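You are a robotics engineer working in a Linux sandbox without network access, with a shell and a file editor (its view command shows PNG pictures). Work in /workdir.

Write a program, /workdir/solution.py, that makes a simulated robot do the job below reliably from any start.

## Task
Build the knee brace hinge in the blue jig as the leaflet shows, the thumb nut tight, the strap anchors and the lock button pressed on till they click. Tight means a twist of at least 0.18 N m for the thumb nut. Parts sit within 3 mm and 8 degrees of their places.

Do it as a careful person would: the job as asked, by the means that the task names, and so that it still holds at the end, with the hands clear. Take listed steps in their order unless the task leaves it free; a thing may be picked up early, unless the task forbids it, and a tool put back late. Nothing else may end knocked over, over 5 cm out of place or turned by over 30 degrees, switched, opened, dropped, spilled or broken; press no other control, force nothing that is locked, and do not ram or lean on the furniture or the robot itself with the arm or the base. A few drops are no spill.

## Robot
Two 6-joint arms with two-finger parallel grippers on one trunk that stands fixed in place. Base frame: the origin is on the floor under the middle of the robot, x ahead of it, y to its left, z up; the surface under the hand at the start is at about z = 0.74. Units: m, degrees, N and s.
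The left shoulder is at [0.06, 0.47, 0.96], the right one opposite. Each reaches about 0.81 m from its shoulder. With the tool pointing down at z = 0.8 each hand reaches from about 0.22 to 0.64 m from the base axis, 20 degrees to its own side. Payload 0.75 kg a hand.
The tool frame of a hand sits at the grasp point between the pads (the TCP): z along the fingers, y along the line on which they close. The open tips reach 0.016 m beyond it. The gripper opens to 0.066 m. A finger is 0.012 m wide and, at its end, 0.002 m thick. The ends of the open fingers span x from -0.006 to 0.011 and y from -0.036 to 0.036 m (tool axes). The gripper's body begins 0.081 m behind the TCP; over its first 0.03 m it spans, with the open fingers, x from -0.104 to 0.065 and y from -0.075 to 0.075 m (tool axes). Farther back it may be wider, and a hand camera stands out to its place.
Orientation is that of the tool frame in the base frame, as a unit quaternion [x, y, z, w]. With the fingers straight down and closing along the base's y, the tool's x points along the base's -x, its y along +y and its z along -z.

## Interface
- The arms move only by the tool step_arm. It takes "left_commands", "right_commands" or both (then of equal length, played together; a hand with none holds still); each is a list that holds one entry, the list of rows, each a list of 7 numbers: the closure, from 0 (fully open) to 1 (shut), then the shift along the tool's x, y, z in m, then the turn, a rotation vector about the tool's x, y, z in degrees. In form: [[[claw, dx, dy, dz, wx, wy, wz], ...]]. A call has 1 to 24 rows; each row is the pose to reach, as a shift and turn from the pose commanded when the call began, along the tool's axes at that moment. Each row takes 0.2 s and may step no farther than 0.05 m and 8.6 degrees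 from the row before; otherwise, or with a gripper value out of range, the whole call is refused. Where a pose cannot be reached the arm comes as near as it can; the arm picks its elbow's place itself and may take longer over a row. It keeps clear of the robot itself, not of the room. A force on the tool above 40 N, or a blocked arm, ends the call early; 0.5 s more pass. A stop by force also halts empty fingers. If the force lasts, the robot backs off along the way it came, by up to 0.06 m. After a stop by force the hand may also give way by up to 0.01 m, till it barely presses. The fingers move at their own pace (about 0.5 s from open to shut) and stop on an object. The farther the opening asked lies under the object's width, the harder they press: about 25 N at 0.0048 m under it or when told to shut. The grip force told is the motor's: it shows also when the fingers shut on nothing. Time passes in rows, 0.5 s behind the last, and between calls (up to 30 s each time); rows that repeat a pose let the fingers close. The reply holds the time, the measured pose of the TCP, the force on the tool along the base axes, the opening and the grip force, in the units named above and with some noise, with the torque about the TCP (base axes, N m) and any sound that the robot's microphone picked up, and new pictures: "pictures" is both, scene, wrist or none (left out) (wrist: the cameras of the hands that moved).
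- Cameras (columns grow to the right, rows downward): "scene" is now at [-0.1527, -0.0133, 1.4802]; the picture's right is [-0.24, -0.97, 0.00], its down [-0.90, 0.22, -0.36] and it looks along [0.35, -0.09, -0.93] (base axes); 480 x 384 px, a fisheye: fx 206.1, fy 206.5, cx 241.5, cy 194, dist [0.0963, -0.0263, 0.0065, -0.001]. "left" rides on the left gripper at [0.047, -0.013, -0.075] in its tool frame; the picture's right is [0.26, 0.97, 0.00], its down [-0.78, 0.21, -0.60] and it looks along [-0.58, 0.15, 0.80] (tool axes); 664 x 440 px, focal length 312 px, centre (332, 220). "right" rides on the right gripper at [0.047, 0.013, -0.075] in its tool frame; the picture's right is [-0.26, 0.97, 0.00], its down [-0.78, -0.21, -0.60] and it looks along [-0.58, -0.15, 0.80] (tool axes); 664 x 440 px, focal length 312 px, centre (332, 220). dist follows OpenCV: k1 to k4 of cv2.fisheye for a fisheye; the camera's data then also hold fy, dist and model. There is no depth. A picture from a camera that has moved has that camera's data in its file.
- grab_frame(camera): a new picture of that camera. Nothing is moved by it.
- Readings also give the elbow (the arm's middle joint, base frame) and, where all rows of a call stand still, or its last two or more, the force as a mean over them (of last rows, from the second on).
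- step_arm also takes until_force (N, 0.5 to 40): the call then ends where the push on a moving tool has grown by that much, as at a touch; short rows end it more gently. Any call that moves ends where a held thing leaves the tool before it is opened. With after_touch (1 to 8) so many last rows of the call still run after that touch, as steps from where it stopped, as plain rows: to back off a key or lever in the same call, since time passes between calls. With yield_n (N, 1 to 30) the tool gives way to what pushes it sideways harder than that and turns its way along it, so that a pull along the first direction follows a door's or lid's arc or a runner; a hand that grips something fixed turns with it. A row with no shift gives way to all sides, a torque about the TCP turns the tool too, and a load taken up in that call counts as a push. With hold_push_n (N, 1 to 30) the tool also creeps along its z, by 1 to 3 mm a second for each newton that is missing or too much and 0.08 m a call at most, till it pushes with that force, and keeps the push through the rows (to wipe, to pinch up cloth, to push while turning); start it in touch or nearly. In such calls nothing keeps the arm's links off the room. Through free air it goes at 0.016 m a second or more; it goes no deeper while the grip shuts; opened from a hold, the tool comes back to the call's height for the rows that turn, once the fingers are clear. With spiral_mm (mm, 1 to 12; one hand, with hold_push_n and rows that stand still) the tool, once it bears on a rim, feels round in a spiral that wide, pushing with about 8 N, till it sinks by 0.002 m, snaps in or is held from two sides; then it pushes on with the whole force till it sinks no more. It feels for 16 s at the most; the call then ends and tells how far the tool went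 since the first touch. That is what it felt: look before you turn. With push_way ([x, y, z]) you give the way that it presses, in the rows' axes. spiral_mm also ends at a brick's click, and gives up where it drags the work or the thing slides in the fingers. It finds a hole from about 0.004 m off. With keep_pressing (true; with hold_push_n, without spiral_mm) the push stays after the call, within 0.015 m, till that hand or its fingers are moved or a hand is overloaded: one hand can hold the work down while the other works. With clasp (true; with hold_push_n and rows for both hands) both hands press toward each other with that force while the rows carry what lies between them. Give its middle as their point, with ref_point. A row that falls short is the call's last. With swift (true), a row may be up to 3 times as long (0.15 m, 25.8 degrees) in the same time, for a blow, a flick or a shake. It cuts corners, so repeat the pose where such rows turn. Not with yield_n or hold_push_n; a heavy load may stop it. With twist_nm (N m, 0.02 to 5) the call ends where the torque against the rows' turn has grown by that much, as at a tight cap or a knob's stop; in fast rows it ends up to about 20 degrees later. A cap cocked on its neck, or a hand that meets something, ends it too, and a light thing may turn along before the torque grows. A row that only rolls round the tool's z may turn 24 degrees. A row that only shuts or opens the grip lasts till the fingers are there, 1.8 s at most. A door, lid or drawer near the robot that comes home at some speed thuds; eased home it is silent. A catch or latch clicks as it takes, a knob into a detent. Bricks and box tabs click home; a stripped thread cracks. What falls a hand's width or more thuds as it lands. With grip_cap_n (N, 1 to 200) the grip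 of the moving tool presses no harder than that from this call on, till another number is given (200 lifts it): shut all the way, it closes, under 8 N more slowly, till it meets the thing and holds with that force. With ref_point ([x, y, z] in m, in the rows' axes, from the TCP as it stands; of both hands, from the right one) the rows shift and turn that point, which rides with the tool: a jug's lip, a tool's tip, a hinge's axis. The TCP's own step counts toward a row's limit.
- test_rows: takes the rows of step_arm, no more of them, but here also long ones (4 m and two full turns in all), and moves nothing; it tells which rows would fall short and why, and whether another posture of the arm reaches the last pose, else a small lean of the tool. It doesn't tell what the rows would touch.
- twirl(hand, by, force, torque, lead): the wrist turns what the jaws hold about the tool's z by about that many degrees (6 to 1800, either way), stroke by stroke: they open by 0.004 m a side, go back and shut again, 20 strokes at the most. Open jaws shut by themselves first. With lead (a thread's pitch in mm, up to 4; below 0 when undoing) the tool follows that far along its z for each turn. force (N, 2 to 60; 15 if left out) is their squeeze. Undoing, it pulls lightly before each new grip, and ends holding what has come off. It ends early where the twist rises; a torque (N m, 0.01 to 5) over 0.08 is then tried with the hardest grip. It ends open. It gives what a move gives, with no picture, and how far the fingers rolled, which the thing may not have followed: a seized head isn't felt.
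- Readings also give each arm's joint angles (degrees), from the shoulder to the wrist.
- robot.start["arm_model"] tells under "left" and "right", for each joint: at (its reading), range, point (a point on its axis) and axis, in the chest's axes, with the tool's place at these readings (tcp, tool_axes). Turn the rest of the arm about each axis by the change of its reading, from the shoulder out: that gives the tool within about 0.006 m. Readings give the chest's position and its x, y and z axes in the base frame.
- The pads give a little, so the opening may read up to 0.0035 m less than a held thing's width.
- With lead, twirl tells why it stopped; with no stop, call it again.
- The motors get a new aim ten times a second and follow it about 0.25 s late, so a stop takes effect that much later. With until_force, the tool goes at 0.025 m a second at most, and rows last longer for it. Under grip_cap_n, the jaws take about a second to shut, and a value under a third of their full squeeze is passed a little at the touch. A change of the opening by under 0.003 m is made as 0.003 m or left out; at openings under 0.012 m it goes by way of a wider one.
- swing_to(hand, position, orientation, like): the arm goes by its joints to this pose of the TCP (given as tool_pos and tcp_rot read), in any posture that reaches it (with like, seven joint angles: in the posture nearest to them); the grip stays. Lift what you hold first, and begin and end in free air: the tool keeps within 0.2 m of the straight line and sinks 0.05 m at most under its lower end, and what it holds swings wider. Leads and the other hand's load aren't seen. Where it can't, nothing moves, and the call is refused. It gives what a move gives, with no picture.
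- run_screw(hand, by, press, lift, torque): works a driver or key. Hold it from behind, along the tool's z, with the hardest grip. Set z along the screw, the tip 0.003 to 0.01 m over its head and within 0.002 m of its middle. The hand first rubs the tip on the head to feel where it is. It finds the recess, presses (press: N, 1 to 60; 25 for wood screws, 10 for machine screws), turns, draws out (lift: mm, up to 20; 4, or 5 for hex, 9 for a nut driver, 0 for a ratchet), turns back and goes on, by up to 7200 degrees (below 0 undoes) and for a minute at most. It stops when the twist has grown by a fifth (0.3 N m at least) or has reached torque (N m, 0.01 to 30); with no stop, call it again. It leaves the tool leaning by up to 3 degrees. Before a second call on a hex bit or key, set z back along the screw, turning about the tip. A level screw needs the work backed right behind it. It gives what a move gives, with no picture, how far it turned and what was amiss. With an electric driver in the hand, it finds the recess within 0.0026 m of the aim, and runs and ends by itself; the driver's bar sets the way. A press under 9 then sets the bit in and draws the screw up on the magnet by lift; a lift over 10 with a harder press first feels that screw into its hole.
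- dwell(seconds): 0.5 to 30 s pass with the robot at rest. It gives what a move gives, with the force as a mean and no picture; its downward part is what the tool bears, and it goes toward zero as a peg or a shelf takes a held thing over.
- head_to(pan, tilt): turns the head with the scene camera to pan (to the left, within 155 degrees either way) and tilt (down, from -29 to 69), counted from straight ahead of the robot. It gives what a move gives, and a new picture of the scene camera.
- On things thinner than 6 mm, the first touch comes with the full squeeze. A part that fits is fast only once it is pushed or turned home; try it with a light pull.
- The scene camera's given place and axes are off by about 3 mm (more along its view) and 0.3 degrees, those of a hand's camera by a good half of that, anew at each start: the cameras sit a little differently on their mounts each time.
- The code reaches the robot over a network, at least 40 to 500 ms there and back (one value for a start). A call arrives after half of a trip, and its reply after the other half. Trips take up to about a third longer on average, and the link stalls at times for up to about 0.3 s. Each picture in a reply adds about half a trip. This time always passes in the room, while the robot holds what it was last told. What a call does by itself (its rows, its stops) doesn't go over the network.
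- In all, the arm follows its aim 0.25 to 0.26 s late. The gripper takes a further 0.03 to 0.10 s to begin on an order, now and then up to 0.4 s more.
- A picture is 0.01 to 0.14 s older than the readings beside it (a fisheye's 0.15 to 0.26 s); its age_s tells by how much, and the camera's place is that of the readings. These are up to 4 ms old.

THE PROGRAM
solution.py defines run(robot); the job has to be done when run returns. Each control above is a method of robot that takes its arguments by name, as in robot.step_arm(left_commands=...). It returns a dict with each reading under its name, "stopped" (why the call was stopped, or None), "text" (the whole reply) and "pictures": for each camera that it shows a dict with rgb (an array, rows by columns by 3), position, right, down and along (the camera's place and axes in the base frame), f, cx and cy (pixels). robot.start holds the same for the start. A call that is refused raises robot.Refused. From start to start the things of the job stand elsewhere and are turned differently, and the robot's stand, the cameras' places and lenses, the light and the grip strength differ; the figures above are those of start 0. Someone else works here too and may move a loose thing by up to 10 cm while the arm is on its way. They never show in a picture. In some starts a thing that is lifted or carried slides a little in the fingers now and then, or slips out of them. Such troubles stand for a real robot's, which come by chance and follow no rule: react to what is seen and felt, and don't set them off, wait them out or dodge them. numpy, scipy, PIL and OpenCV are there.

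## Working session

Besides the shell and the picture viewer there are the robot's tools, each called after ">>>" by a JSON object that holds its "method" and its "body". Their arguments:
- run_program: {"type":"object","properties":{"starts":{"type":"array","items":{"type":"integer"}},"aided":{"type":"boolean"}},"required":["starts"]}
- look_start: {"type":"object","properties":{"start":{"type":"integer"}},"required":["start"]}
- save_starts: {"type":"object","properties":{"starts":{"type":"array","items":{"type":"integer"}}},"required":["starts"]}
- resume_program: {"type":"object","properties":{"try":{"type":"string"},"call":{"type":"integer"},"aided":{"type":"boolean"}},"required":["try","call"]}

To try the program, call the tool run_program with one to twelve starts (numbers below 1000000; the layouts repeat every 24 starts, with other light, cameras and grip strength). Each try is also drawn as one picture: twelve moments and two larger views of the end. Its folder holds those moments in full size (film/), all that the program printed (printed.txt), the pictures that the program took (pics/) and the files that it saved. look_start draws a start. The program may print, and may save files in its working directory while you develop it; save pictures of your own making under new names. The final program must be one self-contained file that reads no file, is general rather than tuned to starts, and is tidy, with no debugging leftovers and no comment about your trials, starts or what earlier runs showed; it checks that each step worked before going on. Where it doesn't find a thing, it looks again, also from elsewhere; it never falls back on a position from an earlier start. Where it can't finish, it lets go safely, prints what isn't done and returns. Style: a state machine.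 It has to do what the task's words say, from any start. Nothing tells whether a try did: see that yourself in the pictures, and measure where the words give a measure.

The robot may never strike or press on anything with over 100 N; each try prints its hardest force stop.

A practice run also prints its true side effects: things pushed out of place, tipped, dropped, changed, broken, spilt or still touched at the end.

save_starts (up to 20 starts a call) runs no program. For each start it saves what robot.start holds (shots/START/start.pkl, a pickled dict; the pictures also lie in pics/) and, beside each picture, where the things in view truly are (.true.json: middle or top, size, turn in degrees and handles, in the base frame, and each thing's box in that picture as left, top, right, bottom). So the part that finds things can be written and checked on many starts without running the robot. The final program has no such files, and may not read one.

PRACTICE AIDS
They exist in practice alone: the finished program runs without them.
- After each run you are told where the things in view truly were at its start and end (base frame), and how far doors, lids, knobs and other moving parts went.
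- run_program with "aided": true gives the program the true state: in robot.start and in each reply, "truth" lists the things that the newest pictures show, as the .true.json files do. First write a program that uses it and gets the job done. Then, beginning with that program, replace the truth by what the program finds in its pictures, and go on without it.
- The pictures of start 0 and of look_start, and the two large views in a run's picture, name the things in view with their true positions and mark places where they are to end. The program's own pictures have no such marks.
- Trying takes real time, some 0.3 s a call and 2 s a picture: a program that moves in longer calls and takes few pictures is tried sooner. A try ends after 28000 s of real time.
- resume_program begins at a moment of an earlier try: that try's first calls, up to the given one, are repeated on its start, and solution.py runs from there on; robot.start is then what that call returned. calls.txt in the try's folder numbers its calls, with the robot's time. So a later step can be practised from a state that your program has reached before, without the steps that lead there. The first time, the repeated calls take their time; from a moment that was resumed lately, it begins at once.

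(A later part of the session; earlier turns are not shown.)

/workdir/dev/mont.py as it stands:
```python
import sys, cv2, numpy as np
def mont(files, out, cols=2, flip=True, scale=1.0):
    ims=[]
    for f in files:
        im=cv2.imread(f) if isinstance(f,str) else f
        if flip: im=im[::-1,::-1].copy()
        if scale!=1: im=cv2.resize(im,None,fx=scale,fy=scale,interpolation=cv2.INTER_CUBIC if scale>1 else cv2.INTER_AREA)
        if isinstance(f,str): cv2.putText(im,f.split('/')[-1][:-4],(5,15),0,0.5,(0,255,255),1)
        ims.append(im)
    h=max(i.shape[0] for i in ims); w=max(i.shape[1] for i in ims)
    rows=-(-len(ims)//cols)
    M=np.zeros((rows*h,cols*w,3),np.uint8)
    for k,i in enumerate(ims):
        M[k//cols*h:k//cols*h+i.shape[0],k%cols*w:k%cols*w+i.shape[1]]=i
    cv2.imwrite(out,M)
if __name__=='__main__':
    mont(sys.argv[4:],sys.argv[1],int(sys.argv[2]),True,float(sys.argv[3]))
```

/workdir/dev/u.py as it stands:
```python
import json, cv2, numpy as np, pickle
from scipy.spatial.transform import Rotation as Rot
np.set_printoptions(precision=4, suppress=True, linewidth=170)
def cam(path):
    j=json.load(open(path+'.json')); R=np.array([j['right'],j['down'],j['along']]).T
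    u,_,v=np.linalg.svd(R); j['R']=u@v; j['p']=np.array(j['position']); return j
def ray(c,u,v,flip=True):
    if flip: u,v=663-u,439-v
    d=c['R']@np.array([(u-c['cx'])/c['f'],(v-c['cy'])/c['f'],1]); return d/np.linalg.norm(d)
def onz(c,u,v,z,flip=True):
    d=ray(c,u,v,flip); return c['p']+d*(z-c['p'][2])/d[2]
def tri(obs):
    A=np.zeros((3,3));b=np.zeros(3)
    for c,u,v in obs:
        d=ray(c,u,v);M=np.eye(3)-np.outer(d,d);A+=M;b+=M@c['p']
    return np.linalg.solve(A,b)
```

```bash
cd /workdir; python3 - <<'E'
import pickle
C=pickle.load(open('runs/021_start3/calls.pkl','rb'))
print(len(C), C[0][0], C[-1][0])
keys=set()
for n,name,kw,r in C: keys|=set(r)
print(keys)
for n,name,kw,r in C:
    if n in (1001,1028,1030,1059,1061):
        print(n,name,{k:v for k,v in kw.items() if 'commands' not in k}); print(r['text'][:1500]); print()
for n,name,kw,r in C:
    t=r['text'].lower()
    if 'click' in t or 'sound' in t or 'heard' in t or 'thud' in t: print(n,name,[l for l in t.split('\n') if any(w in l for w in ('click','sound','heard','thud'))])
E
grep -v "  ? \| jig \| tray " runs/021_start3/log.txt | tail -12 | cut -c1-220; ls runs/021_start3; cat runs/021_start3/printed.txt | tail -30
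```

```text
341 726 1066
{'right_mean force', 't', 'right_tcp_rot', 'head pan, tilt', 'right_ft_torque', 'right_joint angles', 'left_force', 'left_tcp_rot', 'chest axes', 'right_elbow', 'left_ft_torque', 'left_gripper_force', 'left_tool_pos', 'left_elbow', "right joints allow a turn about the tool's z of", 'stopped', 'right_opening', 'left_joint angles', 'text', 'taken', 'pictures', 'chest position', 'right_tool_pos', 'right_gripper_force', 'left_opening', 'truth', "left joints allow a turn about the tool's z of", 'left_mean force', 'right_force'}
1001 step_arm {'hold_push_n': 28, 'push_way': [0.766, 0.259, 0.588]}
t: 1630.1
left_tool_pos: [0.5931, 0.0687, 0.7916]
left_tcp_rot: [-0.018, 0.942, -0.037, 0.332]
left_force: [-5.3, 3.6, 26.3]
left_mean force: [-6.84, 4.5, 25.17]
left_ft_torque: [0.22, 0.11, 0.05]
left_opening: 0.0211
left_gripper_force: 28.7
left_joint angles: [43.7, 58.9, 0.0, 54.0, -36.7, 40.7, 68.5]
left_elbow: [0.2682, 0.2709, 1.0641]
right_tool_pos: [0.3306, -0.433, 0.9442]
right_tcp_rot: [-0.079, 0.997, 0.006, -0.024]
right_force: [1.2, 0.5, 0.1]
right_mean force: [0.38, 0.14, -0.23]
right_ft_torque: [-0.01, 0.0, 0.05]
right_opening: 0.0279
right_gripper_force: 0.1
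right_joint angles: [7.2, -9.6, 0.0, 123.6, 0.8, 68.8, -2.2]
right_elbow: [0.0689, -0.4689, 1.2659]
left joints allow a turn about the tool's z of: [240.0, -100.0]
chest position: [-0.0006, -0.0, 0.96]
chest axes: [[1.0, 0.0, 0.0007], [0.0, 1.0, -0.0001], [-0.0007, 0.0001, 1.0]]
head pan, tilt: [0.0, 50.1]

1028 step_arm {'hold_push_n': 3, 'push_way': [0.248, 0.049, 0.968]}
t: 1671.4
left_tool_pos: [0.5939, 0.2068, 0.7963]
left_tcp_rot: [-0.015, 0.991, -0.024, 0.131]
left_force: [0.8, -0.6, 0.8]
left_mean force: [0.37, -0.13, 0.85]
left_ft_torque: [0.02, 0.02, -0.01]
left_opening: 0.0269
left_gripper_force: 29.0
left_joint angles: [27.9, 50.3, 0.0, 62.6, -6.0, 52.7, 32.5]
left_elbow: [0.298, 0.344, 1.1062]
right_tool_pos: [0.3307, -0.4332, 0.9448]
right_tcp_rot: [-0.078, 0.997, 0.006, -0.023]
right_force: [0.4, 0.8, -0.4]
right_mean force: [0.14, -0.14, -0.3]
right_ft_torque: [-0.02, -0.01, 0.01]
right_opening: 0.0279
right_gripper_force: 0.0
right_joint angles: [7.2, -9.7, 0.0, 123.6, 0.8, 68.8, -2.1]
right_elbow: [0.0682, -0.469, 1.2659]
left joints allow a turn about the tool's z of: [200.0, -140.0]
chest position: [-0.0001, -0.0, 0.96]
chest axes: [[1.0, 0.0, 0.0], [0.0, 1.0, 0.0], [0.0, 0.0, 1.0]]
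head pan, tilt: [0.0, 50.1]

1030 step_arm {'hold_push_n': 7, 'push_way': [0.601, 0.228, 0.766]}
t: 1673.8
left_tool_pos: [0.5941, 0.2067, 0.7948]
left_tcp_rot: [-0.015, 0.99, -0.024, 0.136]
left_force: [0.4, -0.5, 8.7]
left_mean force: [0.31, -0.02, 8.07]
left_ft_torque: [0.06, 0.13, 0.03]
left_opening: 0.0269
left_gripper_force: 29.0
left_joint angles: [27.9, 50.1, 0.0, 63.4, -6.4, 51.5, 32.8]
left_elbow: [0.297, 0.3441, 1.1069]
right_tool_pos: [0.3307, -0.4332, 0.9448]
right_tcp_rot: [-0.078, 0.997, 0.006, -0.023]
right_force: [0.4, 0.3, 1.2]
right_mean force: [0.16, -0.02, -0.1]
right_ft_torque: [-0.03, -0.01, 0.03]
right_opening: 0.0279
right_gripper_force: 0.0
right_joint angles: [7.2, -9.7, 0.0, 123.6, 0.8, 68.8, -2.1]
right_elbow: [0.0682, -0.469, 1.2659]
left joints allow a turn about the tool's z of: [200.0, -140.0]
chest position: [-0.0003, -0.0, 0.96]
chest axes: [[1.0, 0.0, 0.0002], [0.0, 1.0, 0.0], [-0.0002, 0.0, 1.0]]
head pan, tilt: [0.0, 50.1]

1059 step_arm {'hold_push_n': 3, 'push_way': [0.369, 0.045, 0.928]}
t: 1719.0
left_tool_pos: [0.5923, 0.1178, 0.7945]
left_tcp_rot: [-0.014, 0.981, -0.019, 0.194]
left_force: [-1.8, 1.0, 1.3]
left_ft_torque: [0.02, 0.05, 0.01]
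left_opening: 0.0269
left_gripper_force: 28.9
left_joint angles: [37.2, 58.1, 0.0, 49.1, -14.5, 54.5, 45.2]
left_elbow: [0.2879, 0.2969, 1.068]
right_tool_pos: [0.3307, -0.4333, 0.945]
right_tcp_rot: [-0.077, 0.997, 0.005, -0.023]
right_force: [0.1, 0.4, -0.6]
right_ft_torque: [-0.04, 0.01, 0.02]
right_opening: 0.0279
right_gripper_force: 0.1
right_joint angles: [7.1, -9.7, 0.0, 123.6, 0.8, 68.8, -2.1]
right_elbow: [0.0682, -0.469, 1.2659]
left joints allow a turn about the tool's z of: [220.0, -130.0]
chest position: [-0.0001, -0.0, 0.96]
chest axes: [[1.0, 0.0, 0.0], [0.0, 1.0, 0.0], [0.0, 0.0, 1.0]]
head pan, tilt: [0.0, 50.1]

1061 step_arm {'hold_push_n': 7, 'push_way': [0.66, 0.231, 0.714]}
t: 1721.5
left_tool_pos: [0.5932, 0.117, 0.7945]
left_tcp_rot: [-0.013, 0.98, -0.021, 0.2]
left_force: [0.2, -1.0, 8.1]
left_mean force: [0.03, -0.32, 7.52]
left_ft_torque: [0.08, 0.15, -0.01]
left_opening: 0.0269
left_gripper_force: 28.9
left_joint angles: [37.2, 57.8, 0.0, 49.9, -15.0, 53.3, 45.7]
left_elbow: [0.2869, 0.297, 1.0689]
right_tool_pos: [0.3307, -0.4333, 0.945]
right_tcp_rot: [-0.077, 0.997, 0.005, -0.023]
right_force: [-0.2, -0.2, 0.9]
right_mean force: [0.3, -0.11, -0.05]
right_ft_torque: [-0.01, -0.01, -0.03]
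right_opening: 0.0279
right_gripper_force: 0.1
right_joint angles: [7.1, -9.7, 0.0, 123.6, 0.8, 68.8, -2.1]
right_elbow: [0.0682, -0.469, 1.2659]
left joints allow a turn about the tool's z of: [220.0, -130.0]
chest position: [-0.0003, -0.0, 0.96]
chest axes: [[1.0, 0.0, 0.0002], [0.0, 1.0, 0.0], [-0.0002, 0.0, 1.0]]
head pan, tilt: [0.0, 50.1]

[1057 1716.5]   glide: miss [-0.1  0.2  0.5] [-0.  -0.1  0.1] F [ 1. -1.  1.] open 26.9
[1058 1718.0]   sink 12.0: miss [ 0.2 -0.2  1.5] [-0.1 -0.2  0.1] F [ 1. -0.  1.] open 26.9
[1059 1719.0]   sink 1.5: miss [-0.6  0.4 -2. ] [0.1 0.  0.1] F [-2.  1.  1.] open 26.9
[1060 1719.0]   left anchor 0.95 n146 d [-0.1  0.1  0.1  0.3  0.1  0.2] s 0 | seen [593.5 121.8 773.4] true [0.592, 0.116] foot 0.773 yaw -90.0 tilt 0
[1060 1719.0]   entered (-0.6, 0): miss [-0.5  0.4 -1.7] [0.3 0.2 0.2] F [-2.  1.  1.] open 26.9
[1060 1719.0] == press step 17 cpu 14
[1061 1721.5]   press 7 way [-0.35  0.18 -0.92]: miss [ 0.6 -0.6 -1.7] [ 0.1 -0.5  0. ] F [ 0. -1.  8.] open 26.9
[1062 1721.5]   left anchor 0.94 n145 d [-0.1 -0.   0.   0.   0.  -0. ] s 0 | seen [594.5 120.8 773.4] true [0.593, 0.115] foot 0.772 yaw -90.0 tilt 1
[1062 1721.5] == release step 17 cpu 14
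[1066 1727.4]   left anchor 0.94 n105 d [-1.1  0.1 -1.2 -0.   0.4 -2.2] s 17 | seen [593.5 121.5 773.8] true [0.592, 0.115] foot 0.773 yaw -92.0 tilt 0
[1066 1727.4] placed anchor [True] [-1.3  0.  -0.7  0.   0.3 -2.1]
[1066 1727.4] == choose step 18 cpu 14
calls.pkl
calls.txt
film
film.png
log.txt
ov
pics
printed.txt
snap
solution.py
placed 18 t 1727.4 calls 1066 cpu 14
```

```bash
cd /workdir; ls pics start0 start0/pics shots/0 shots/0/pics runs/021_start3/film; tail -5 runs/021_start3/calls.txt; sed -n 1001p runs/021_start3/calls.txt | cut -c1-300; cat dev/lib.py dev/zoom.py dev/ov.py; python3 - <<'E'
import pickle
C=pickle.load(open('runs/021_start3/calls.pkl','rb'))
for n,name,kw,r in C:
    if n in (992,1002,1006,1029,1031,1035,1066):
        T=r['truth']; T=T.get('things',T) if isinstance(T,dict) else T
        for t in T:
            if any(w in t['name'] for w in ('button','anchor','thigh','cuff')): print(n,t)
E
```

```text
pics:

runs/021_start3/film:
00_1098s.png
01_1158s.png
02_1220s.png
03_1220s.png
04_1287s.png
05_1358s.png
06_1431s.png
07_1507s.png
08_1589s.png
09_1589s.png
10_1674s.png
11_1728s.png

shots/0:
pics
start.pkl

shots/0/pics:
000_left.json
000_left.png
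000_left.true.json
000_right.json
000_right.png
000_right.true.json
000_scene.json
000_scene.png
000_scene.true.json

start0:
pics

start0/pics:
000_left.json
000_left.png
000_right.json
000_right.png
000_scene.json
000_scene.png
1062 1721.8 s grab_frame
1063 1723.4 s step_arm
1064 1725.0 s step_arm
1065 1727.4 s step_arm
1066 1727.6 s grab_frame
1001 1630.1 s step_arm
import sys,glob,os,time; sys.path.insert(0,'/workdir/dev')
from u import *
from mont import mont
VERB=[0]; IMS=[]
def overlay(shot,sc,arm,thing,fit,scale=1):
    im=cv2.resize(np.clip(shot.image[...,::-1]*215,0,255).astype(np.uint8),None,fx=scale,fy=scale,interpolation=cv2.INTER_CUBIC)
    th=[(thing.kind.solids,fit.place)]+[(s,inverse(arm.camera.local)@p) for s,p in arm.fingers()]+[([prism('table',oblong(3000,3000),900,910,False)],np.eye(4))]
    e=Sketch(shot,th).edges(3)
    for p in shot.project(apply(fit.place,e.point)): cv2.circle(im,tuple(np.rint(((p+.5)*scale-.5)*16).astype(int)),10,(0,0,255),-1,cv2.LINE_AA,4)
    return im
def LOG(text,shot=None,arm=None,thing=None,fit=None):
    if VERB[0]: print(text)
    if VERB[0]>1 and shot is not None: IMS.append(overlay(shot,None,arm,thing,fit))
for f in sorted(glob.glob('/workdir/src/[a-y]_*.py')): exec(compile(open(f).read(),f,'exec'))
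class Fake:
    def __init__(s,start): s.start=start
def truth(s):
    out=[]
    for f in glob.glob(f'/workdir/shots/{s}/pics/*.true.json'):
        for t in json.load(open(f))['things']:
            if not any(t['name']==o['name'] and norm(np.subtract(t['centre'],o['centre']))<.005 for o in out): out.append(t)
    return out
"""zoom.py run cols scale x0 y0 x1 y1 n... (raw=1 env for plain pictures) -> /tmp/a.png"""
import sys,glob,cv2,numpy as np
r=glob.glob(f'/workdir/runs/{sys.argv[1]}*')[0] if not sys.argv[1].startswith('/') else sys.argv[1]
cols=int(sys.argv[2]); s=float(sys.argv[3]); x0,y0,x1,y1=map(int,sys.argv[4:8]); ims=[]
for n in sys.argv[8:]:
    im=cv2.imread(f'{r}/ov/{int(n):03d}.jpg')
    if im is None: continue
    im=cv2.resize(im[y0:y1,x0:x1],None,fx=s,fy=s,interpolation=cv2.INTER_CUBIC); cv2.putText(im,n,(4,16),0,.6,(0,255,255),2); ims.append(im)
while len(ims)%cols: ims.append(ims[0]*0)
cv2.imwrite('/tmp/a.png',np.vstack([np.hstack(ims[i:i+cols]) for i in range(0,len(ims),cols)]))
"""ov.py run cols scale n1 n2 ... -> /tmp/a.png"""
import sys,glob; sys.path.insert(0,'/workdir/dev')
from mont import mont
r=glob.glob(f'/workdir/runs/{sys.argv[1]}*')[0] if not sys.argv[1].startswith('/') else sys.argv[1]
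import os
fs=[f'{r}/ov/{int(n):03d}.jpg' for n in sys.argv[4:]]
mont([f for f in fs if os.path.exists(f)],'/tmp/a.png',int(sys.argv[2]),False,float(sys.argv[3]))
992 {'name': 'long thigh bar', 'centre': [0.592, 0.115, 0.778], 'size': [0.236, 0.028, 0.013], 'yaw': -90.0, 'tilt': 0, 'foot_top_z': [0.771, 0.785]}
992 {'name': 'padded cuff', 'centre': [0.591, 0.205, 0.772], 'size': [0.05, 0.095, 0.026], 'yaw': -90.0, 'tilt': 0, 'foot_top_z': [0.759, 0.785]}
992 {'name': 'padded cuff', 'centre': [0.592, 0.115, 0.772], 'size': [0.05, 0.095, 0.026], 'yaw': -90.0, 'tilt': 0, 'foot_top_z': [0.759, 0.785]}
992 {'name': 'padded cuff', 'centre': [0.591, -0.165, 0.779], 'size': [0.05, 0.095, 0.026], 'yaw': -90.0, 'tilt': 0, 'foot_top_z': [0.766, 0.792]}
992 {'name': 'padded cuff', 'centre': [0.592, -0.085, 0.779], 'size': [0.05, 0.095, 0.026], 'yaw': -90.0, 'tilt': 0, 'foot_top_z': [0.766, 0.792]}
992 {'name': 'lock button', 'centre': [0.594, 0.066, 0.787], 'size': [0.022, 0.034, 0.015], 'yaw': 91.0, 'tilt': 0, 'foot_top_z': [0.78, 0.795]}
992 {'name': 'strap anchor', 'centre': [0.55, 0.361, 0.747], 'size': [0.028, 0.052, 0.015], 'yaw': -116.0, 'tilt': 0, 'foot_top_z': [0.74, 0.755]}
1002 {'name': 'long thigh bar', 'centre': [0.592, 0.114, 0.778], 'size': [0.236, 0.028, 0.013], 'yaw': -90.0, 'tilt': 0, 'foot_top_z': [0.771, 0.784]}
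1002 {'name': 'padded cuff', 'centre': [0.592, 0.205, 0.772], 'size': [0.05, 0.095, 0.026], 'yaw': -90.0, 'tilt': 0, 'foot_top_z': [0.759, 0.785]}
1002 {'name': 'padded cuff', 'centre': [0.592, 0.115, 0.772], 'size': [0.05, 0.095, 0.026], 'yaw': -90.0, 'tilt': 0, 'foot_top_z': [0.759, 0.785]}
1002 {'name': 'padded cuff', 'centre': [0.591, -0.165, 0.779], 'size': [0.05, 0.095, 0.026], 'yaw': -90.0, 'tilt': 0, 'foot_top_z': [0.766, 0.792]}
1002 {'name': 'padded cuff', 'centre': [0.592, -0.085, 0.779], 'size': [0.05, 0.095, 0.026], 'yaw': -90.0, 'tilt': 0, 'foot_top_z': [0.766, 0.792]}
1002 {'name': 'lock button', 'centre': [0.594, 0.065, 0.785], 'size': [0.022, 0.034, 0.015], 'yaw': 89.0, 'tilt': 17, 'foot_top_z': [0.773, 0.798]}
1002 {'name': 'strap anchor', 'centre': [0.55, 0.361, 0.747], 'size': [0.028, 0.052, 0.015], 'yaw': -116.0, 'tilt': 0, 'foot_top_z': [0.74, 0.755]}
1006 {'name': 'long thigh bar', 'centre': [0.591, 0.114, 0.778], 'size': [0.236, 0.028, 0.013], 'yaw': -89.0, 'tilt': 0, 'foot_top_z': [0.771, 0.784]}
1006 {'name': 'padded cuff', 'centre': [0.591, 0.204, 0.772], 'size': [0.05, 0.095, 0.026], 'yaw': -90.0, 'tilt': 0, 'foot_top_z': [0.759, 0.785]}
1006 {'name': 'padded cuff', 'centre': [0.591, 0.115, 0.772], 'size': [0.05, 0.095, 0.026], 'yaw': -91.0, 'tilt': 0, 'foot_top_z': [0.759, 0.785]}
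1006 {'name': 'padded cuff', 'centre': [0.593, -0.165, 0.779], 'size': [0.05, 0.095, 0.026], 'yaw': -90.0, 'tilt': 0, 'foot_top_z': [0.766, 0.792]}
1006 {'name': 'padded cuff', 'centre': [0.593, -0.085, 0.779], 'size': [0.05, 0.095, 0.026], 'yaw': -90.0, 'tilt': 0, 'foot_top_z': [0.766, 0.792]}
1006 {'name': 'lock button', 'centre': [0.592, 0.065, 0.781], 'size': [0.022, 0.034, 0.015], 'yaw': 88.0, 'tilt': 0, 'foot_top_z': [0.773, 0.788]}
1006 {'name': 'strap anchor', 'centre': [0.55, 0.361, 0.747], 'size': [0.028, 0.052, 0.015], 'yaw': -116.0, 'tilt': 0, 'foot_top_z': [0.74, 0.755]}
1029 {'name': 'long thigh bar', 'centre': [0.592, 0.115, 0.778], 'size': [0.236, 0.028, 0.013], 'yaw': -90.0, 'tilt': 0, 'foot_top_z': [0.771, 0.784]}
1029 {'name': 'padded cuff', 'centre': [0.592, 0.205, 0.772], 'size': [0.05, 0.095, 0.026], 'yaw': -90.0, 'tilt': 0, 'foot_top_z': [0.759, 0.785]}
1029 {'name': 'padded cuff', 'centre': [0.593, 0.115, 0.772], 'size': [0.05, 0.095, 0.026], 'yaw': -90.0, 'tilt': 0, 'foot_top_z': [0.759, 0.785]}
1029 {'name': 'padded cuff', 'centre': [0.591, -0.165, 0.779], 'size': [0.05, 0.095, 0.026], 'yaw': -90.0, 'tilt': 0, 'foot_top_z': [0.766, 0.792]}
1029 {'name': 'padded cuff', 'centre': [0.592, -0.085, 0.779], 'size': [0.05, 0.095, 0.026], 'yaw': -90.0, 'tilt': 0, 'foot_top_z': [0.766, 0.792]}
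1029 {'name': 'lock button', 'centre': [0.592, 0.065, 0.781], 'size': [0.022, 0.034, 0.015], 'yaw': 88.0, 'tilt': 0, 'foot_top_z': [0.773, 0.788]}
1029 {'name': 'strap anchor', 'centre': [0.545, 0.381, 0.747], 'size': [0.028, 0.052, 0.015], 'yaw': -93.0, 'tilt': 0, 'foot_top_z': [0.74, 0.755]}
1029 {'name': 'strap anchor', 'centre': [0.592, 0.205, 0.782], 'size': [0.028, 0.052, 0.015], 'yaw': -90.0, 'tilt': 1, 'foot_top_z': [0.774, 0.789]}
1031 {'name': 'long thigh bar', 'centre': [0.592, 0.115, 0.778], 'size': [0.236, 0.028, 0.013], 'yaw': -90.0, 'tilt': 0, 'foot_top_z': [0.771, 0.784]}
1031 {'name': 'padded cuff', 'centre': [0.592, 0.205, 0.772], 'size': [0.05, 0.095, 0.026], 'yaw': -90.0, 'tilt': 0, 'foot_top_z': [0.759, 0.785]}
1031 {'name': 'padded cuff', 'centre': [0.593, 0.115, 0.772], 'size': [0.05, 0.095, 0.026], 'yaw': -90.0, 'tilt': 0, 'foot_top_z': [0.759, 0.785]}
1031 {'name': 'padded cuff', 'centre': [0.591, -0.165, 0.779], 'size': [0.05, 0.095, 0.026], 'yaw': -90.0, 'tilt': 0, 'foot_top_z': [0.766, 0.792]}
1031 {'name': 'padded cuff', 'centre': [0.592, -0.085, 0.779], 'size': [0.05, 0.095, 0.026], 'yaw': -90.0, 'tilt': 0, 'foot_top_z': [0.766, 0.792]}
1031 {'name': 'lock button', 'centre': [0.592, 0.065, 0.781], 'size': [0.022, 0.034, 0.015], 'yaw': 88.0, 'tilt': 0, 'foot_top_z': [0.773, 0.788]}
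1031 {'name': 'strap anchor', 'centre': [0.545, 0.381, 0.747], 'size': [0.028, 0.052, 0.015], 'yaw': -93.0, 'tilt': 0, 'foot_top_z': [0.74, 0.755]}
1031 {'name': 'strap anchor', 'centre': [0.592, 0.205, 0.78], 'size': [0.028, 0.052, 0.015], 'yaw': -90.0, 'tilt': 1, 'foot_top_z': [0.772, 0.788]}
1035 {'name': 'long thigh bar', 'centre': [0.592, 0.114, 0.778], 'size': [0.236, 0.028, 0.013], 'yaw': -90.0, 'tilt': 0, 'foot_top_z': [0.771, 0.784]}
1035 {'name': 'padded cuff', 'centre': [0.592, 0.205, 0.772], 'size': [0.05, 0.095, 0.026], 'yaw': -90.0, 'tilt': 0, 'foot_top_z': [0.759, 0.785]}
1035 {'name': 'padded cuff', 'centre': [0.593, 0.115, 0.772], 'size': [0.05, 0.095, 0.026], 'yaw': -90.0, 'tilt': 0, 'foot_top_z': [0.759, 0.785]}
1035 {'name': 'padded cuff', 'centre': [0.591, -0.165, 0.779], 'size': [0.05, 0.095, 0.026], 'yaw': -90.0, 'tilt': 0, 'foot_top_z': [0.766, 0.792]}
1035 {'name': 'padded cuff', 'centre': [0.592, -0.085, 0.779], 'size': [0.05, 0.095, 0.026], 'yaw': -90.0, 'tilt': 0, 'foot_top_z': [0.766, 0.792]}
1035 {'name': 'lock button', 'centre': [0.592, 0.065, 0.781], 'size': [0.022, 0.034, 0.015], 'yaw': 88.0, 'tilt': 0, 'foot_top_z': [0.773, 0.788]}
1035 {'name': 'strap anchor', 'centre': [0.545, 0.381, 0.747], 'size': [0.028, 0.052, 0.015], 'yaw': -93.0, 'tilt': 0, 'foot_top_z': [0.74, 0.755]}
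1035 {'name': 'strap anchor', 'centre': [0.592, 0.205, 0.78], 'size': [0.028, 0.052, 0.015], 'yaw': -92.0, 'tilt': 0, 'foot_top_z': [0.773, 0.788]}
1066 {'name': 'long thigh bar', 'centre': [0.592, 0.114, 0.778], 'size': [0.236, 0.028, 0.013], 'yaw': -90.0, 'tilt': 0, 'foot_top_z': [0.771, 0.784]}
1066 {'name': 'padded cuff', 'centre': [0.592, 0.205, 0.772], 'size': [0.05, 0.095, 0.026], 'yaw': -90.0, 'tilt': 0, 'foot_top_z': [0.759, 0.785]}
1066 {'name': 'padded cuff', 'centre': [0.593, 0.115, 0.772], 'size': [0.05, 0.095, 0.026], 'yaw': -90.0, 'tilt': 0, 'foot_top_z': [0.759, 0.785]}
1066 {'name': 'padded cuff', 'centre': [0.591, -0.165, 0.779], 'size': [0.05, 0.095, 0.026], 'yaw': -90.0, 'tilt': 0, 'foot_top_z': [0.766, 0.792]}
1066 {'name': 'padded cuff', 'centre': [0.592, -0.085, 0.779], 'size': [0.05, 0.095, 0.026], 'yaw': -90.0, 'tilt': 0, 'foot_top_z': [0.766, 0.792]}
1066 {'name': 'lock button', 'centre': [0.592, 0.065, 0.781], 'size': [0.022, 0.034, 0.015], 'yaw': 88.0, 'tilt': 0, 'foot_top_z': [0.773, 0.788]}
1066 {'name': 'strap anchor', 'centre': [0.592, 0.115, 0.78], 'size': [0.028, 0.052, 0.015], 'yaw': -92.0, 'tilt': 0, 'foot_top_z': [0.773, 0.788]}
```

View /workdir/runs/021_start3/film.png

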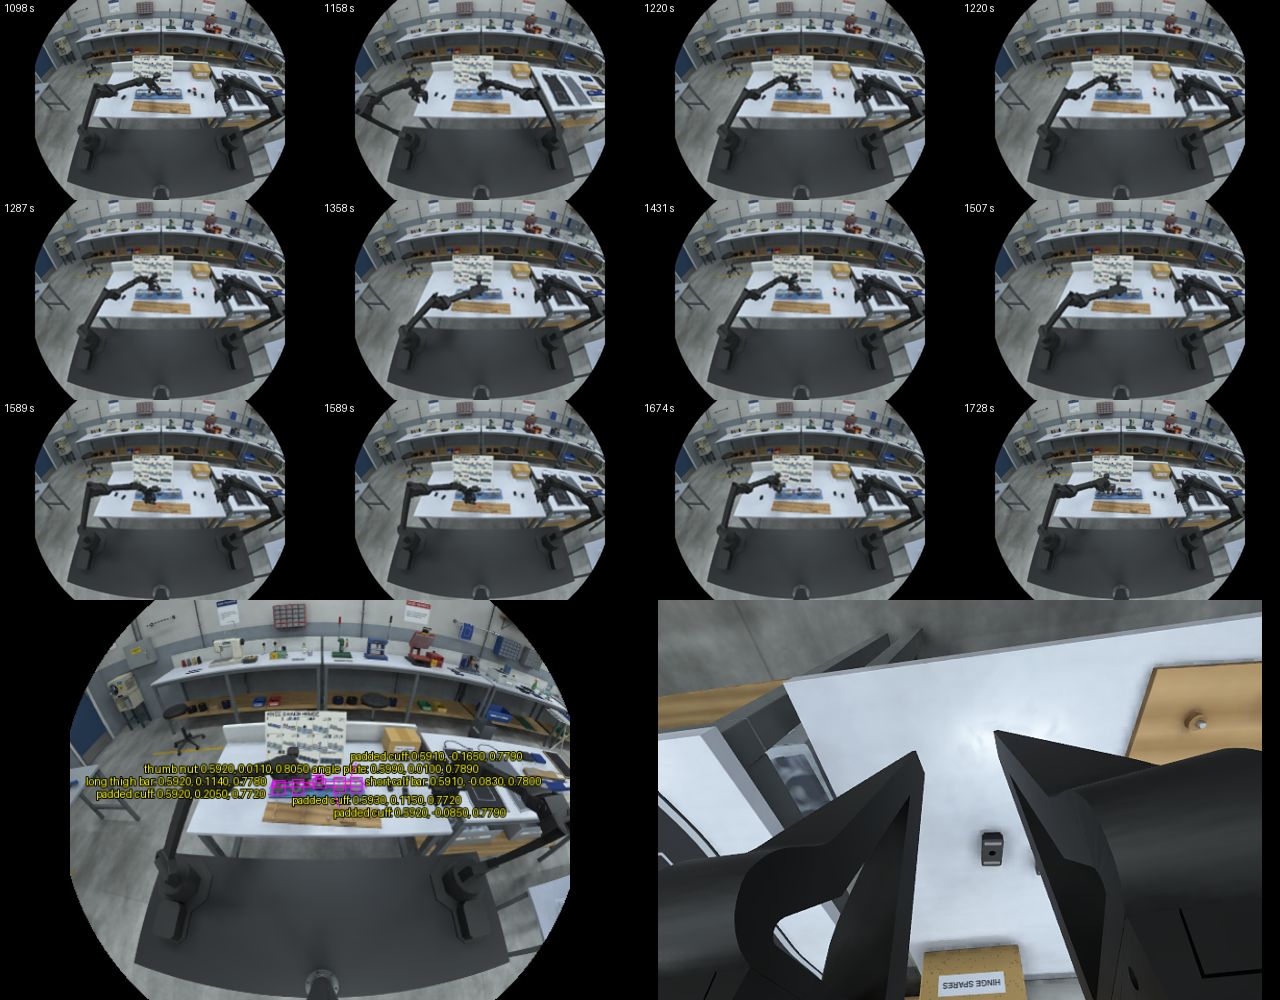

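```bash
cd /workdir; grep -v "  ? \| jig \| tray " runs/021_start3/log.txt | grep -n "" | sed -n '1,75p' | cut -c1-200; echo ....; grep -v "  ? \| jig \| tray " runs/021_start3/log.txt | awk -F'[][ ]+' '$2>=890 && $2<=945' | cut -c1-200
```

```text
1:[725    0.0] == choose step 14 cpu 0
2:[725    0.0] plan nut right cost 5.7 tilt 47 drop 0.0 relay False
3:[725    0.0] == pick step 14 cpu 0
4:[729 1110.1]   right nut 0.94 n84 d [-0.4 -0.2  0.1 -0.   0.  -2. ] s 0 | seen [ 633.8 -283.3  740.1] true [0.628, -0.289] foot 0.74 yaw -53.0 tilt 0
5:[730 1113.1]   hover: miss [-2.9 -0.6  9.6] [-0.1  0.1  0.2] F [-2. -3.  2.] open 46.6
6:[731 1113.1]   right nut 0.93 n108 d [-0.   0.3  0.1 -0.1  0.1 -1.3] s 1 | seen [ 633.9 -282.9  740.2] true [0.628, -0.289] foot 0.74 yaw -53.0 tilt 0
7:[731 1113.1]   hover: miss [-2.8 -0.9  9.5] [-0.1  0.1  1.1] F [-2. -3.  2.] open 46.6
8:[732 1114.7]   glide: miss [-2.  -0.2  5.5] [-0.   0.2  1.2] F [-1. -2.  1.] open 46.6
9:[733 1115.9]   glide: miss [-1.2  0.1  1.5] [-0.   0.2  1.2] F [-1. -3.  2.] open 46.6
10:[734 1116.8]   glide: miss [-0.  -0.3 -0.2] [0.1 0.2 1.2] F [-2. -1.  2.] open 46.6
11:[734 1116.8]   grasp: miss [-0.  -0.3 -0.2] [0.1 0.2 1.2] F [-2. -1.  2.] open 46.6
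12:[735 1118.2]   opening 33.7 of 35
13:[736 1119.9] == place step 14 cpu 0
14:[739 1127.1]   right hub 0.83 n10 d [-0.4  0.3 -0.  -0.  -0.  -0. ] s 1 | seen [595.3  15.7 762. ] true [0.6, 0.01] foot 0.762 yaw -90.0 tilt 0
15:[739 1127.1]   right plate 0.91 n59 d [ 0.  -0.3  0.   0.   0.1 -0.2] s 1 | seen [595.5  15.3 785.3] true [0.6, 0.01] foot 0.785 yaw -91.0 tilt 0
16:[739 1127.1]   right nut 0.94 n74 d [0.6 0.8 0.3 0.  0.4 0.6] s 3 | seen [575.7  -5.6 834.8] true [0.574, -0.011] foot 0.834 yaw 16.0 tilt 1
17:[740 1130.0]   hover: miss [ 2.1  3.2 11.6] [ 0.1 -0.2 -0.1] F [ 2. -0.  0.] open 33.7
18:[741 1130.0]   right hub 0.70 n10 d [-0.1  0.1  0.  -0.  -0.  -0. ] s 0 | seen [595.3  15.6 762. ] true [0.6, 0.01] foot 0.762 yaw -90.0 tilt 0
19:[741 1130.0]   right plate 0.94 n44 d [ 0.2  0.1 -0.1  0.   0.1 -0.2] s 0 | seen [595.6  15.4 785.2] true [0.6, 0.01] foot 0.785 yaw -91.0 tilt 0
20:[741 1130.0]   right nut 0.98 n78 d [ 0.2  0.2 -0.1  0.1 -0.1  0.5] s 0 | seen [594.1  19.3 820.9] true [0.592, 0.014] foot 0.82 yaw 16.0 tilt 1
21:[741 1130.0]   hover: miss [ 2.3  3.5 11.4] [ 0.1 -0.3  0.1] F [ 2. -0.  0.] open 33.7
22:[742 1131.7]   glide: miss [1.5 1.9 7.2] [ 0.1 -0.3  0. ] F [1. 0. 1.] open 33.7
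23:[743 1132.8]   glide: miss [0.3 1.2 2.1] [ 0.1 -0.3 -0. ] F [-0.  0.  1.] open 33.7
24:[744 1133.8]   glide: miss [0.5 0.2 1.1] [ 0.1 -0.3 -0. ] F [ 1. -0.  1.] open 33.7
25:[745 1134.8]   glide: miss [-0.7  0.3 -1.6] [ 0.1 -0.2  0.1] F [2. 0. 0.] open 33.7
26:[746 1136.9]   hover: miss [1.3 2.7 7.7] [0.1 0.3 0. ] F [-1.  1.  1.] open 33.7
27:[747 1138.1]   glide: miss [2.2 0.7 6.7] [ 0.2 -0.   0.1] F [1. 0. 1.] open 33.7
28:[748 1139.2]   glide: miss [1.  1.  2.1] [ 0.2 -0.   0.1] F [ 0. -0.  1.] open 33.7
29:[749 1140.2]   glide: miss [-0.1 -1.  -0.1] [ 0.   0.1 -0. ] F [ 2. -0.  1.] open 33.7
30:[750 1142.4]   hover: miss [2.2 1.9 8.6] [ 0.2 -0.1 -0. ] F [ 2. -0.  0.] open 33.7
31:[751 1142.4]   right hub 0.68 n10 d [-0.1  0.1  0.  -0.  -0.  -0. ] s 0 | seen [595.3  15.7 762.1] true [0.6, 0.01] foot 0.762 yaw -90.0 tilt 0
32:[751 1142.4]   right plate 0.96 n48 d [ 0.2  0.1 -0.1  0.   0.2 -0.1] s 0 | seen [595.7  15.5 785.2] true [0.6, 0.01] foot 0.785 yaw -91.0 tilt 0
33:[751 1142.4]   right nut 0.95 n78 d [ 0.1  0.2 -0.   0.1  0.1  0.5] s 0 | seen [595.3  18.  818.1] true [0.593, 0.013] foot 0.818 yaw 16.0 tilt 1
34:[751 1142.4]   hover: miss [2.1 1.7 8.5] [ 0.1 -0.1  0.2] F [ 2. -0.  0.] open 33.7
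35:[752 1144.1]   glide: miss [ 1.4 -0.2  5.7] [ 0.1 -0.3  0.3] F [2. 0. 1.] open 33.7
36:[753 1145.2]   glide: miss [-0.2 -0.4  0.3] [ 0.1 -0.3  0.3] F [1. 1. 1.] open 33.7
37:[754 1146.6]   sink 9.5: miss [ 0.7 -0.4  6.7] [-0.  -0.6  0.2] F [-1.  1.  3.] open 33.7
38:[755 1147.8]   sink 6.7: miss [ 0.7 -0.4  6.3] [-0.  -0.6  0.2] F [-1.  0.  4.] open 33.7
39:[756 1147.8]   right nut 0.95 n82 d [-0.2 -0.1  0.  -0.2  0.4 -0.9] s 0 | seen [595.1  15.3 806.9] true [0.594, 0.01] foot 0.806 yaw 16.0 tilt 1
40:[756 1147.8]   entered (-0.6, 0): miss [ 0.2 -0.1  6.6] [ 0.2 -0.2 -0.6] F [-1.  0.  4.] open 33.7
41:[758 1151.7]   hover: miss [3.3 1.5 9.4] [0.2 0.1 0. ] F [2. 1. 0.] open 33.7
42:[759 1151.7]   right hub 0.74 n12 d [ 0.1 -0.   0.1 -0.   0.  -0. ] s 0 | seen [595.4  15.7 762.2] true [0.6, 0.01] foot 0.762 yaw -90.0 tilt 0
43:[759 1151.7]   right plate 0.95 n46 d [ 0.2  0.1 -0.1 -0.   0.1 -0.1] s 0 | seen [595.7  15.5 785.1] true [0.6, 0.01] foot 0.785 yaw -91.0 tilt 0
44:[759 1151.7]   right nut 0.96 n80 d [ 0.2 -0.  -0.  -0.4  0.1  1.1] s 0 | seen [595.3  17.6 818.7] true [0.593, 0.012] foot 0.819 yaw 17.0 tilt 0
45:[759 1151.7]   hover: miss [3.4 1.4 9.2] [-0.1  0.4  0.8] F [2. 1. 0.] open 33.7
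46:[760 1153.5]   glide: miss [0.8 0.6 2.7] [-0.1  0.7  0.7] F [ 1. -1.  1.] open 33.7
47:[761 1154.5]   glide: miss [0.8 0.4 1.9] [-0.1  0.6  0.7] F [1. 0. 0.] open 33.7
48:[762 1155.4]   glide: miss [ 0.2 -0.6 -0. ] [-0.1  0.6  0.6] F [ 3. -0.  1.] open 33.7
49:[763 1157.6]   hover: miss [ 1.2 -0.1  4.9] [ 0.   0.2 -0.3] F [2. 0. 0.] open 33.7
50:[764 1158.7]   glide: miss [1.4 0.  4. ] [ 0.2  0.  -0.2] F [2. 0. 1.] open 33.7
51:[765 1159.9]   glide: miss [0.  0.1 0.4] [ 0.2  0.  -0.2] F [ 1. -0.  1.] open 33.7
52:[766 1161.3]   sink 9.6: miss [-0.3 -0.   3.8] [ 0.1 -0.2 -0.3] F [ 3. -1.  1.] open 33.7
53:[767 1162.5]   sink 3.8: miss [ 0.   0.1 -0.4] [ 0.2 -0.2 -0.4] F [0. 0. 2.] open 33.3
54:[768 1162.5]   right nut 0.95 n80 d [-0.2 -0.1  0.1  0.1  0.1 -1.7] s 0 | seen [593.3  14.  800.5] true [0.592, 0.009] foot 0.8 yaw 17.0 tilt 0
55:[768 1162.5]   entered (-2.2, 0): miss [-0.5  0.3  0.2] [ 0.3 -0.2 -1.7] F [0. 0. 2.] open 33.3
56:[768 1162.5] == release step 14 cpu 1
57:[772 1168.5]   right nut 0.93 n78 d [-0.7 -1.  -0.4 -0.1 -0.3 -0.9] s 5 | seen [594.7  14.8 800. ] true [0.592, 0.009] foot 0.8 yaw 17.0 tilt 0
58:[772 1168.5] placed nut [True] [-0.6 -0.8 -0.3 -0.1 -0.1 -0.6]
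59:[775 1179.7]   left nut 0.90 n90 d [-0.8 -0.1  0.1  0.   0.1  0.5] s 2 | seen [594.   14.8 800.2] true [0.592, 0.009] foot 0.8 yaw 17.0 tilt 0
60:[776 1182.5]   hover: miss [-2.7 -0.  12.4] [-0.1  0.2  0. ] F [-3.  4.  0.] open 47.6
61:[777 1182.5]   left nut 0.78 n94 d [-0.6 -0.3  0.2 -0.1  0.1 -0.9] s 2 | seen [593.9  14.6 800.3] true [0.592, 0.009] foot 0.8 yaw 17.0 tilt 0
62:[777 1182.5]   hover: miss [-1.9 -0.2 12.3] [-0.3  0.1 -0. ] F [-3.  4.  0.] open 47.6
63:[778 1184.2]   glide: miss [-0.9 -0.7  8.3] [-0.3  0.  -0.2] F [-3.  4.  2.] open 47.6
64:[779 1185.4]   glide: miss [-0.7 -0.7  4.1] [-0.3  0.  -0.1] F [-4.  4.  1.] open 47.6
65:[780 1186.5]   glide: miss [ 1.2 -0.7  0.4] [-0.5 -0.1 -0.1] F [-2.  1.  1.] open 47.6
66:[781 1188.7]   hover: miss [-2.  -0.3  9.7] [-0.   0.  -0.2] F [-4.  4.  1.] open 47.6
67:[782 1189.8]   glide: miss [-1.1  0.1  4.7] [-0.1  0.1 -0. ] F [-4.  4.  1.] open 47.6
68:[783 1191.0]   glide: miss [ 0.7 -0.4  0.6] [-0.2  0.  -0.1] F [-3.  5.  1.] open 47.6
69:[783 1191.0] == screw step 15 cpu 2
70:[784 1193.6]   gripped 9 force 8.4 twist 0.02: miss [2.2 0.3 1.3] [-0.1 -0.1  0.1] F [-1.  1.  0.] open 33.3
71:[785 1197.2]   turned twist 0.06 [0.06, -0.06, 0.03]: miss [0.1 1.5 2. ] [ 0.  -0.2  0.2] F [-4. -4.  1.] open 33.0
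72:[786 1198.6] opened twist 0.02
73:[788 1202.1]   left nut 0.92 n78 d [-0.4  1.6  0.   0.1  0.4 -6.9] s 6 | seen [593.9  16.3 800.2] true [0.592, 0.01] foot 0.8 yaw -59.0 tilt 0
74:[788 1202.1]   stroke 0 height 60.1 twist -0.07: miss [-0.3 -2.9 -0.3] [ 0.2  0.1 -0.4] F [-4.  5.  1.] open 47.9
75:[789 1204.9]   gripped 9 force 7.5 twist 0.02: miss [ 0.3 -2.8 -0.4] [-0.1  0.1  0. ] F [-3.  4.  2.] open 34.7
....
[890 1431.1]   turned twist 0.13 [0.0, -0.01, 0.08]: miss [-0.1  2.2  0.6] [ 0.1  0.1 -0.1] F [-5. -6.  1.] open 33.0
[891 1432.4] opened twist -0.00
[893 1436.0]   left nut 0.77 n61 d [ 0.4 -0.   0.   0.1 -0.   4. ] s 0 | seen [593.8  15.6 794.6] true [0.593, 0.01] foot 0.794 yaw 121.0 tilt 0
[893 1436.0]   stroke 21 height 54.6 twist -0.09: miss [-0.6 -1.   0.4] [ 0.  0. -0.] F [-3.  4.  0.] open 47.9
[894 1438.7]   gripped 9 force 7.6 twist 0.01: miss [ 0.3 -1.7  1.4] [-0.4  0.   0.3] F [-1.  1. -0.] open 34.7
[895 1442.2]   turned twist 0.11 [-0.05, -0.07, 0.08]: miss [-0.8  1.8  1.4] [0.2 0.1 0.3] F [-3. -3.  1.] open 34.3
[896 1443.6] opened twist 0.07
[898 1447.1]   left nut 0.78 n61 d [-0.3  0.6 -0.3 -0.1 -0.2 -2.2] s 2 | seen [593.4  16.2 794.4] true [0.592, 0.011] foot 0.794 yaw 39.0 tilt 0
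[898 1447.1]   stroke 22 height 54.4 twist -0.06: miss [-1.  -0.6 -0.2] [-0.   0.2  0.1] F [-4.  4.  1.] open 48.3
[899 1449.7]   gripped 9 force 8.1 twist 0.00: miss [-0.5 -0.9  0.2] [-0.3  0.1  0.4] F [-2.  3.  0.] open 35.4
[900 1453.3]   turned twist 0.14 [-0.04, -0.07, 0.11]: miss [-0.2  1.9  1.2] [-0.  -0.   0.3] F [-3. -4.  1.] open 35.4
[901 1454.5] opened twist 0.07
[903 1458.0]   left nut 0.79 n62 d [ 0.1 -0.1 -0.4 -0.  -0.1  1. ] s 0 | seen [593.6  15.9 794. ] true [0.592, 0.01] foot 0.794 yaw -39.0 tilt 0
[903 1458.0]   stroke 23 height 54.0 twist -0.08: miss [ 0.1 -0.7  0.2] [-0.2 -0.  -0.2] F [-3.  6.  1.] open 47.6
[904 1460.5]   gripped 9 force 8.5 twist -0.00: miss [ 0.7 -0.3  0.6] [-0.3 -0.1  0.3] F [-3.  4.  0.] open 35.4
[905 1464.0]   turned twist 0.08 [0.07, -0.04, 0.04]: miss [-0.2  1.6  1.2] [0.2 0.  0.1] F [-3. -5.  1.] open 35.4
[906 1465.4] opened twist -0.00
[908 1469.0]   left nut 0.77 n61 d [ 0.3  0.  -0.4  0.  -0.2  2.8] s 0 | seen [593.8  16.  793.6] true [0.592, 0.01] foot 0.793 yaw -117.0 tilt 0
[908 1469.0]   stroke 24 height 53.7 twist -0.08: miss [-0.2 -0.5  0.9] [-0.1 -0.1 -0.1] F [-3.  5.  2.] open 48.3
[909 1471.8]   gripped 9 force 7.0 twist -0.03: miss [-0.3 -0.3  0.4] [-0.2  0.   0.4] F [-2.  5.  1.] open 33.0
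[910 1475.4]   turned twist 0.08 [-0.03, -0.08, 0.05]: miss [-1.1  1.4  1.2] [ 0.4 -0.1  0.3] F [-2. -4.  1.] open 33.0
[911 1476.7] opened twist 0.07
[913 1480.3]   left nut 0.78 n60 d [-1.   0.1 -0.1 -0.5  0.6 -3. ] s 2 | seen [592.6  16.  793.7] true [0.592, 0.011] foot 0.793 yaw 166.0 tilt 0
[913 1480.3]   stroke 25 height 53.5 twist -0.08: miss [ 0.9 -0.1 -0.3] [-0.2  0.1 -0.2] F [-3.  4.  1.] open 47.9
[914 1482.9]   gripped 9 force 7.9 twist 0.03: miss [1.9 0.4 0.4] [-0.3 -0.1  0.4] F [-0. -0.  0.] open 34.3
[915 1486.5]   turned twist 0.10 [-0.05, -0.07, 0.08]: miss [-0.   0.9  1.5] [ 0.5 -0.3  0.1] F [-1. -3. -1.] open 34.3
[916 1487.8] opened twist 0.06
[918 1491.4]   left nut 0.78 n61 d [ 0.   0.1  0.3 -0.1 -0.1  4.1] s 0 | seen [593.   16.2 793.9] true [0.592, 0.011] foot 0.793 yaw 85.0 tilt 0
[918 1491.4]   stroke 26 height 53.8 twist -0.09: miss [ 0.2  0.  -0.7] [-0.2  0.2  0. ] F [-3.  4.  1.] open 48.3
[919 1493.9]   gripped 9 force 7.8 twist 0.03: miss [ 0.6 -0.6 -1.1] [-0.2 -0.1  0.3] F [-0.  0. -0.] open 35.4
[920 1497.5]   turned twist 0.24 [-0.06, -0.03, 0.2]: miss [-1.7  2.   0.4] [-0.2  0.   0.3] F [-3. -4.  1.] open 35.4
[921 1498.8] opened twist -0.02
[923 1502.4]   left nut 0.79 n61 d [ 0.3  0.1 -0.   0.3 -0.1  6.2] s 1 | seen [593.3  16.2 793.8] true [0.592, 0.011] foot 0.793 yaw 10.0 tilt 0
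[923 1502.4]   stroke 27 height 53.8 twist -0.02: miss [-0.6  0.   0.6] [ 0.  -0.1 -0. ] F [-3.  4.  1.] open 48.3
[924 1505.2]   gripped 9 force 7.4 twist -0.14: miss [0.2 0.  0.3] [-0.1  0.   0.2] F [-3.  5.  1.] open 34.7
[925 1507.1]   turned twist 0.07 [0.0, 0.02, 0.05]: miss [ 0.  -0.2  2. ] [ 0.1 -0.1 -0. ] F [ 2. -4. -2.] open 33.7
[926 1508.9]   turned twist 0.12 [0.04, 0.03, 0.11]: miss [1.2 0.4 2.3] [-0.4 -0.1  0.3] F [ 4. -2. -1.] open 33.0
[927 1510.3]   turned twist 0.16 [-0.05, -0.03, 0.15]: miss [0.9 0.8 2. ] [-0.1 -0.1  0.4] F [ 3. -2. -0.] open 33.0
[928 1511.7]   turned twist 0.19 [0.08, 0.0, 0.18]: miss [0.6 1.4 2.1] [-0.2 -0.4  0.2] F [ 3. -2. -1.] open 33.0
[929 1513.0] opened twist 0.02
[931 1515.0]   left nut 0.75 n58 d [ 0.8 -0.4 -0.2 -0.2 -0.5  2.7] s 2 | seen [594.   15.8 793.6] true [0.592, 0.011] foot 0.793 yaw -1.0 tilt 0
[931 1515.0]   stroke 28 height 53.6 twist -0.08: miss [-1.4  0.3  0.7] [ 0.  -0.1 -0.1] F [-3.  5.  2.] open 47.9
[932 1517.7]   gripped 14 force 13.3 twist 0.11: miss [-0.9  0.1  0.5] [-0.2 -0.3  0.1] F [-1.  0.  1.] open 35.4
[933 1519.0]   turned twist 0.26 [0.0, 0.08, 0.24]: miss [1.3 0.5 2.4] [-0.2 -0.1  0.4] F [ 1. -4.  1.] open 35.4
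[934 1520.4]   turned twist 0.25 [-0.03, -0.01, 0.24]: miss [1.2 1.1 2.2] [-0.3 -0.3  0.6] F [ 2. -3.  0.] open 35.4
[935 1521.8]   turned twist 0.18 [-0.02, 0.03, 0.17]: miss [1.9 1.3 2.2] [-0.1 -0.3  0.5] F [ 2. -2. -2.] open 35.0
[936 1523.6]   turned twist 0.01 [0.0, 0.0, 0.0]: miss [2.2 1.  1.7] [ 0.2 -0.2  0.2] F [ 5. -4. -1.] open 33.7
[937 1524.8] opened twist 0.01
[939 1526.8]   left nut 0.78 n64 d [-0.1  0.7  0.3  0.3  0.1 -5. ] s 1 | seen [593.6  16.5 794. ] true [0.592, 0.011] foot 0.793 yaw -10.0 tilt 0
[939 1526.8]   stroke 29 height 53.8 twist -0.04: miss [ 0.8 -0.1 -0.1] [-0.1  0.2 -0. ] F [-3.  4.  1.] open 47.9
[940 1528.6]   gripped 200 force 29.2 twist 0.11: miss [ 1.6 -0.2 -0.6] [-0.2 -0.1  0.4] F [-0. -2.  1.] open 34.3
[941 1530.0]   turned twist 0.36 [0.13, 0.06, 0.34]: miss [1.5 0.1 1. ] [-0.2 -0.   0.4] F [ 3. -4. -1.] open 34.3
[942 1531.4]   turned twist 0.42 [0.12, 0.05, 0.4]: miss [1.5 0.  0.9] [-0.3 -0.2  0.3] F [ 2. -4. -1.] open 34.3
[943 1532.8]   turned twist 0.38 [0.11, -0.04, 0.37]: miss [1.3 0.4 0.9] [-0.4 -0.3  0.3] F [ 4. -3. -2.] open 34.3
[944 1534.1]   turned twist 0.49 [0.0, 0.03, 0.48]: miss [0.9 0.6 0.9] [-0.5 -0.5  0.9] F [ 5. -3. -2.] open 34.7
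[945 1535.5] opened twist 0.00
```

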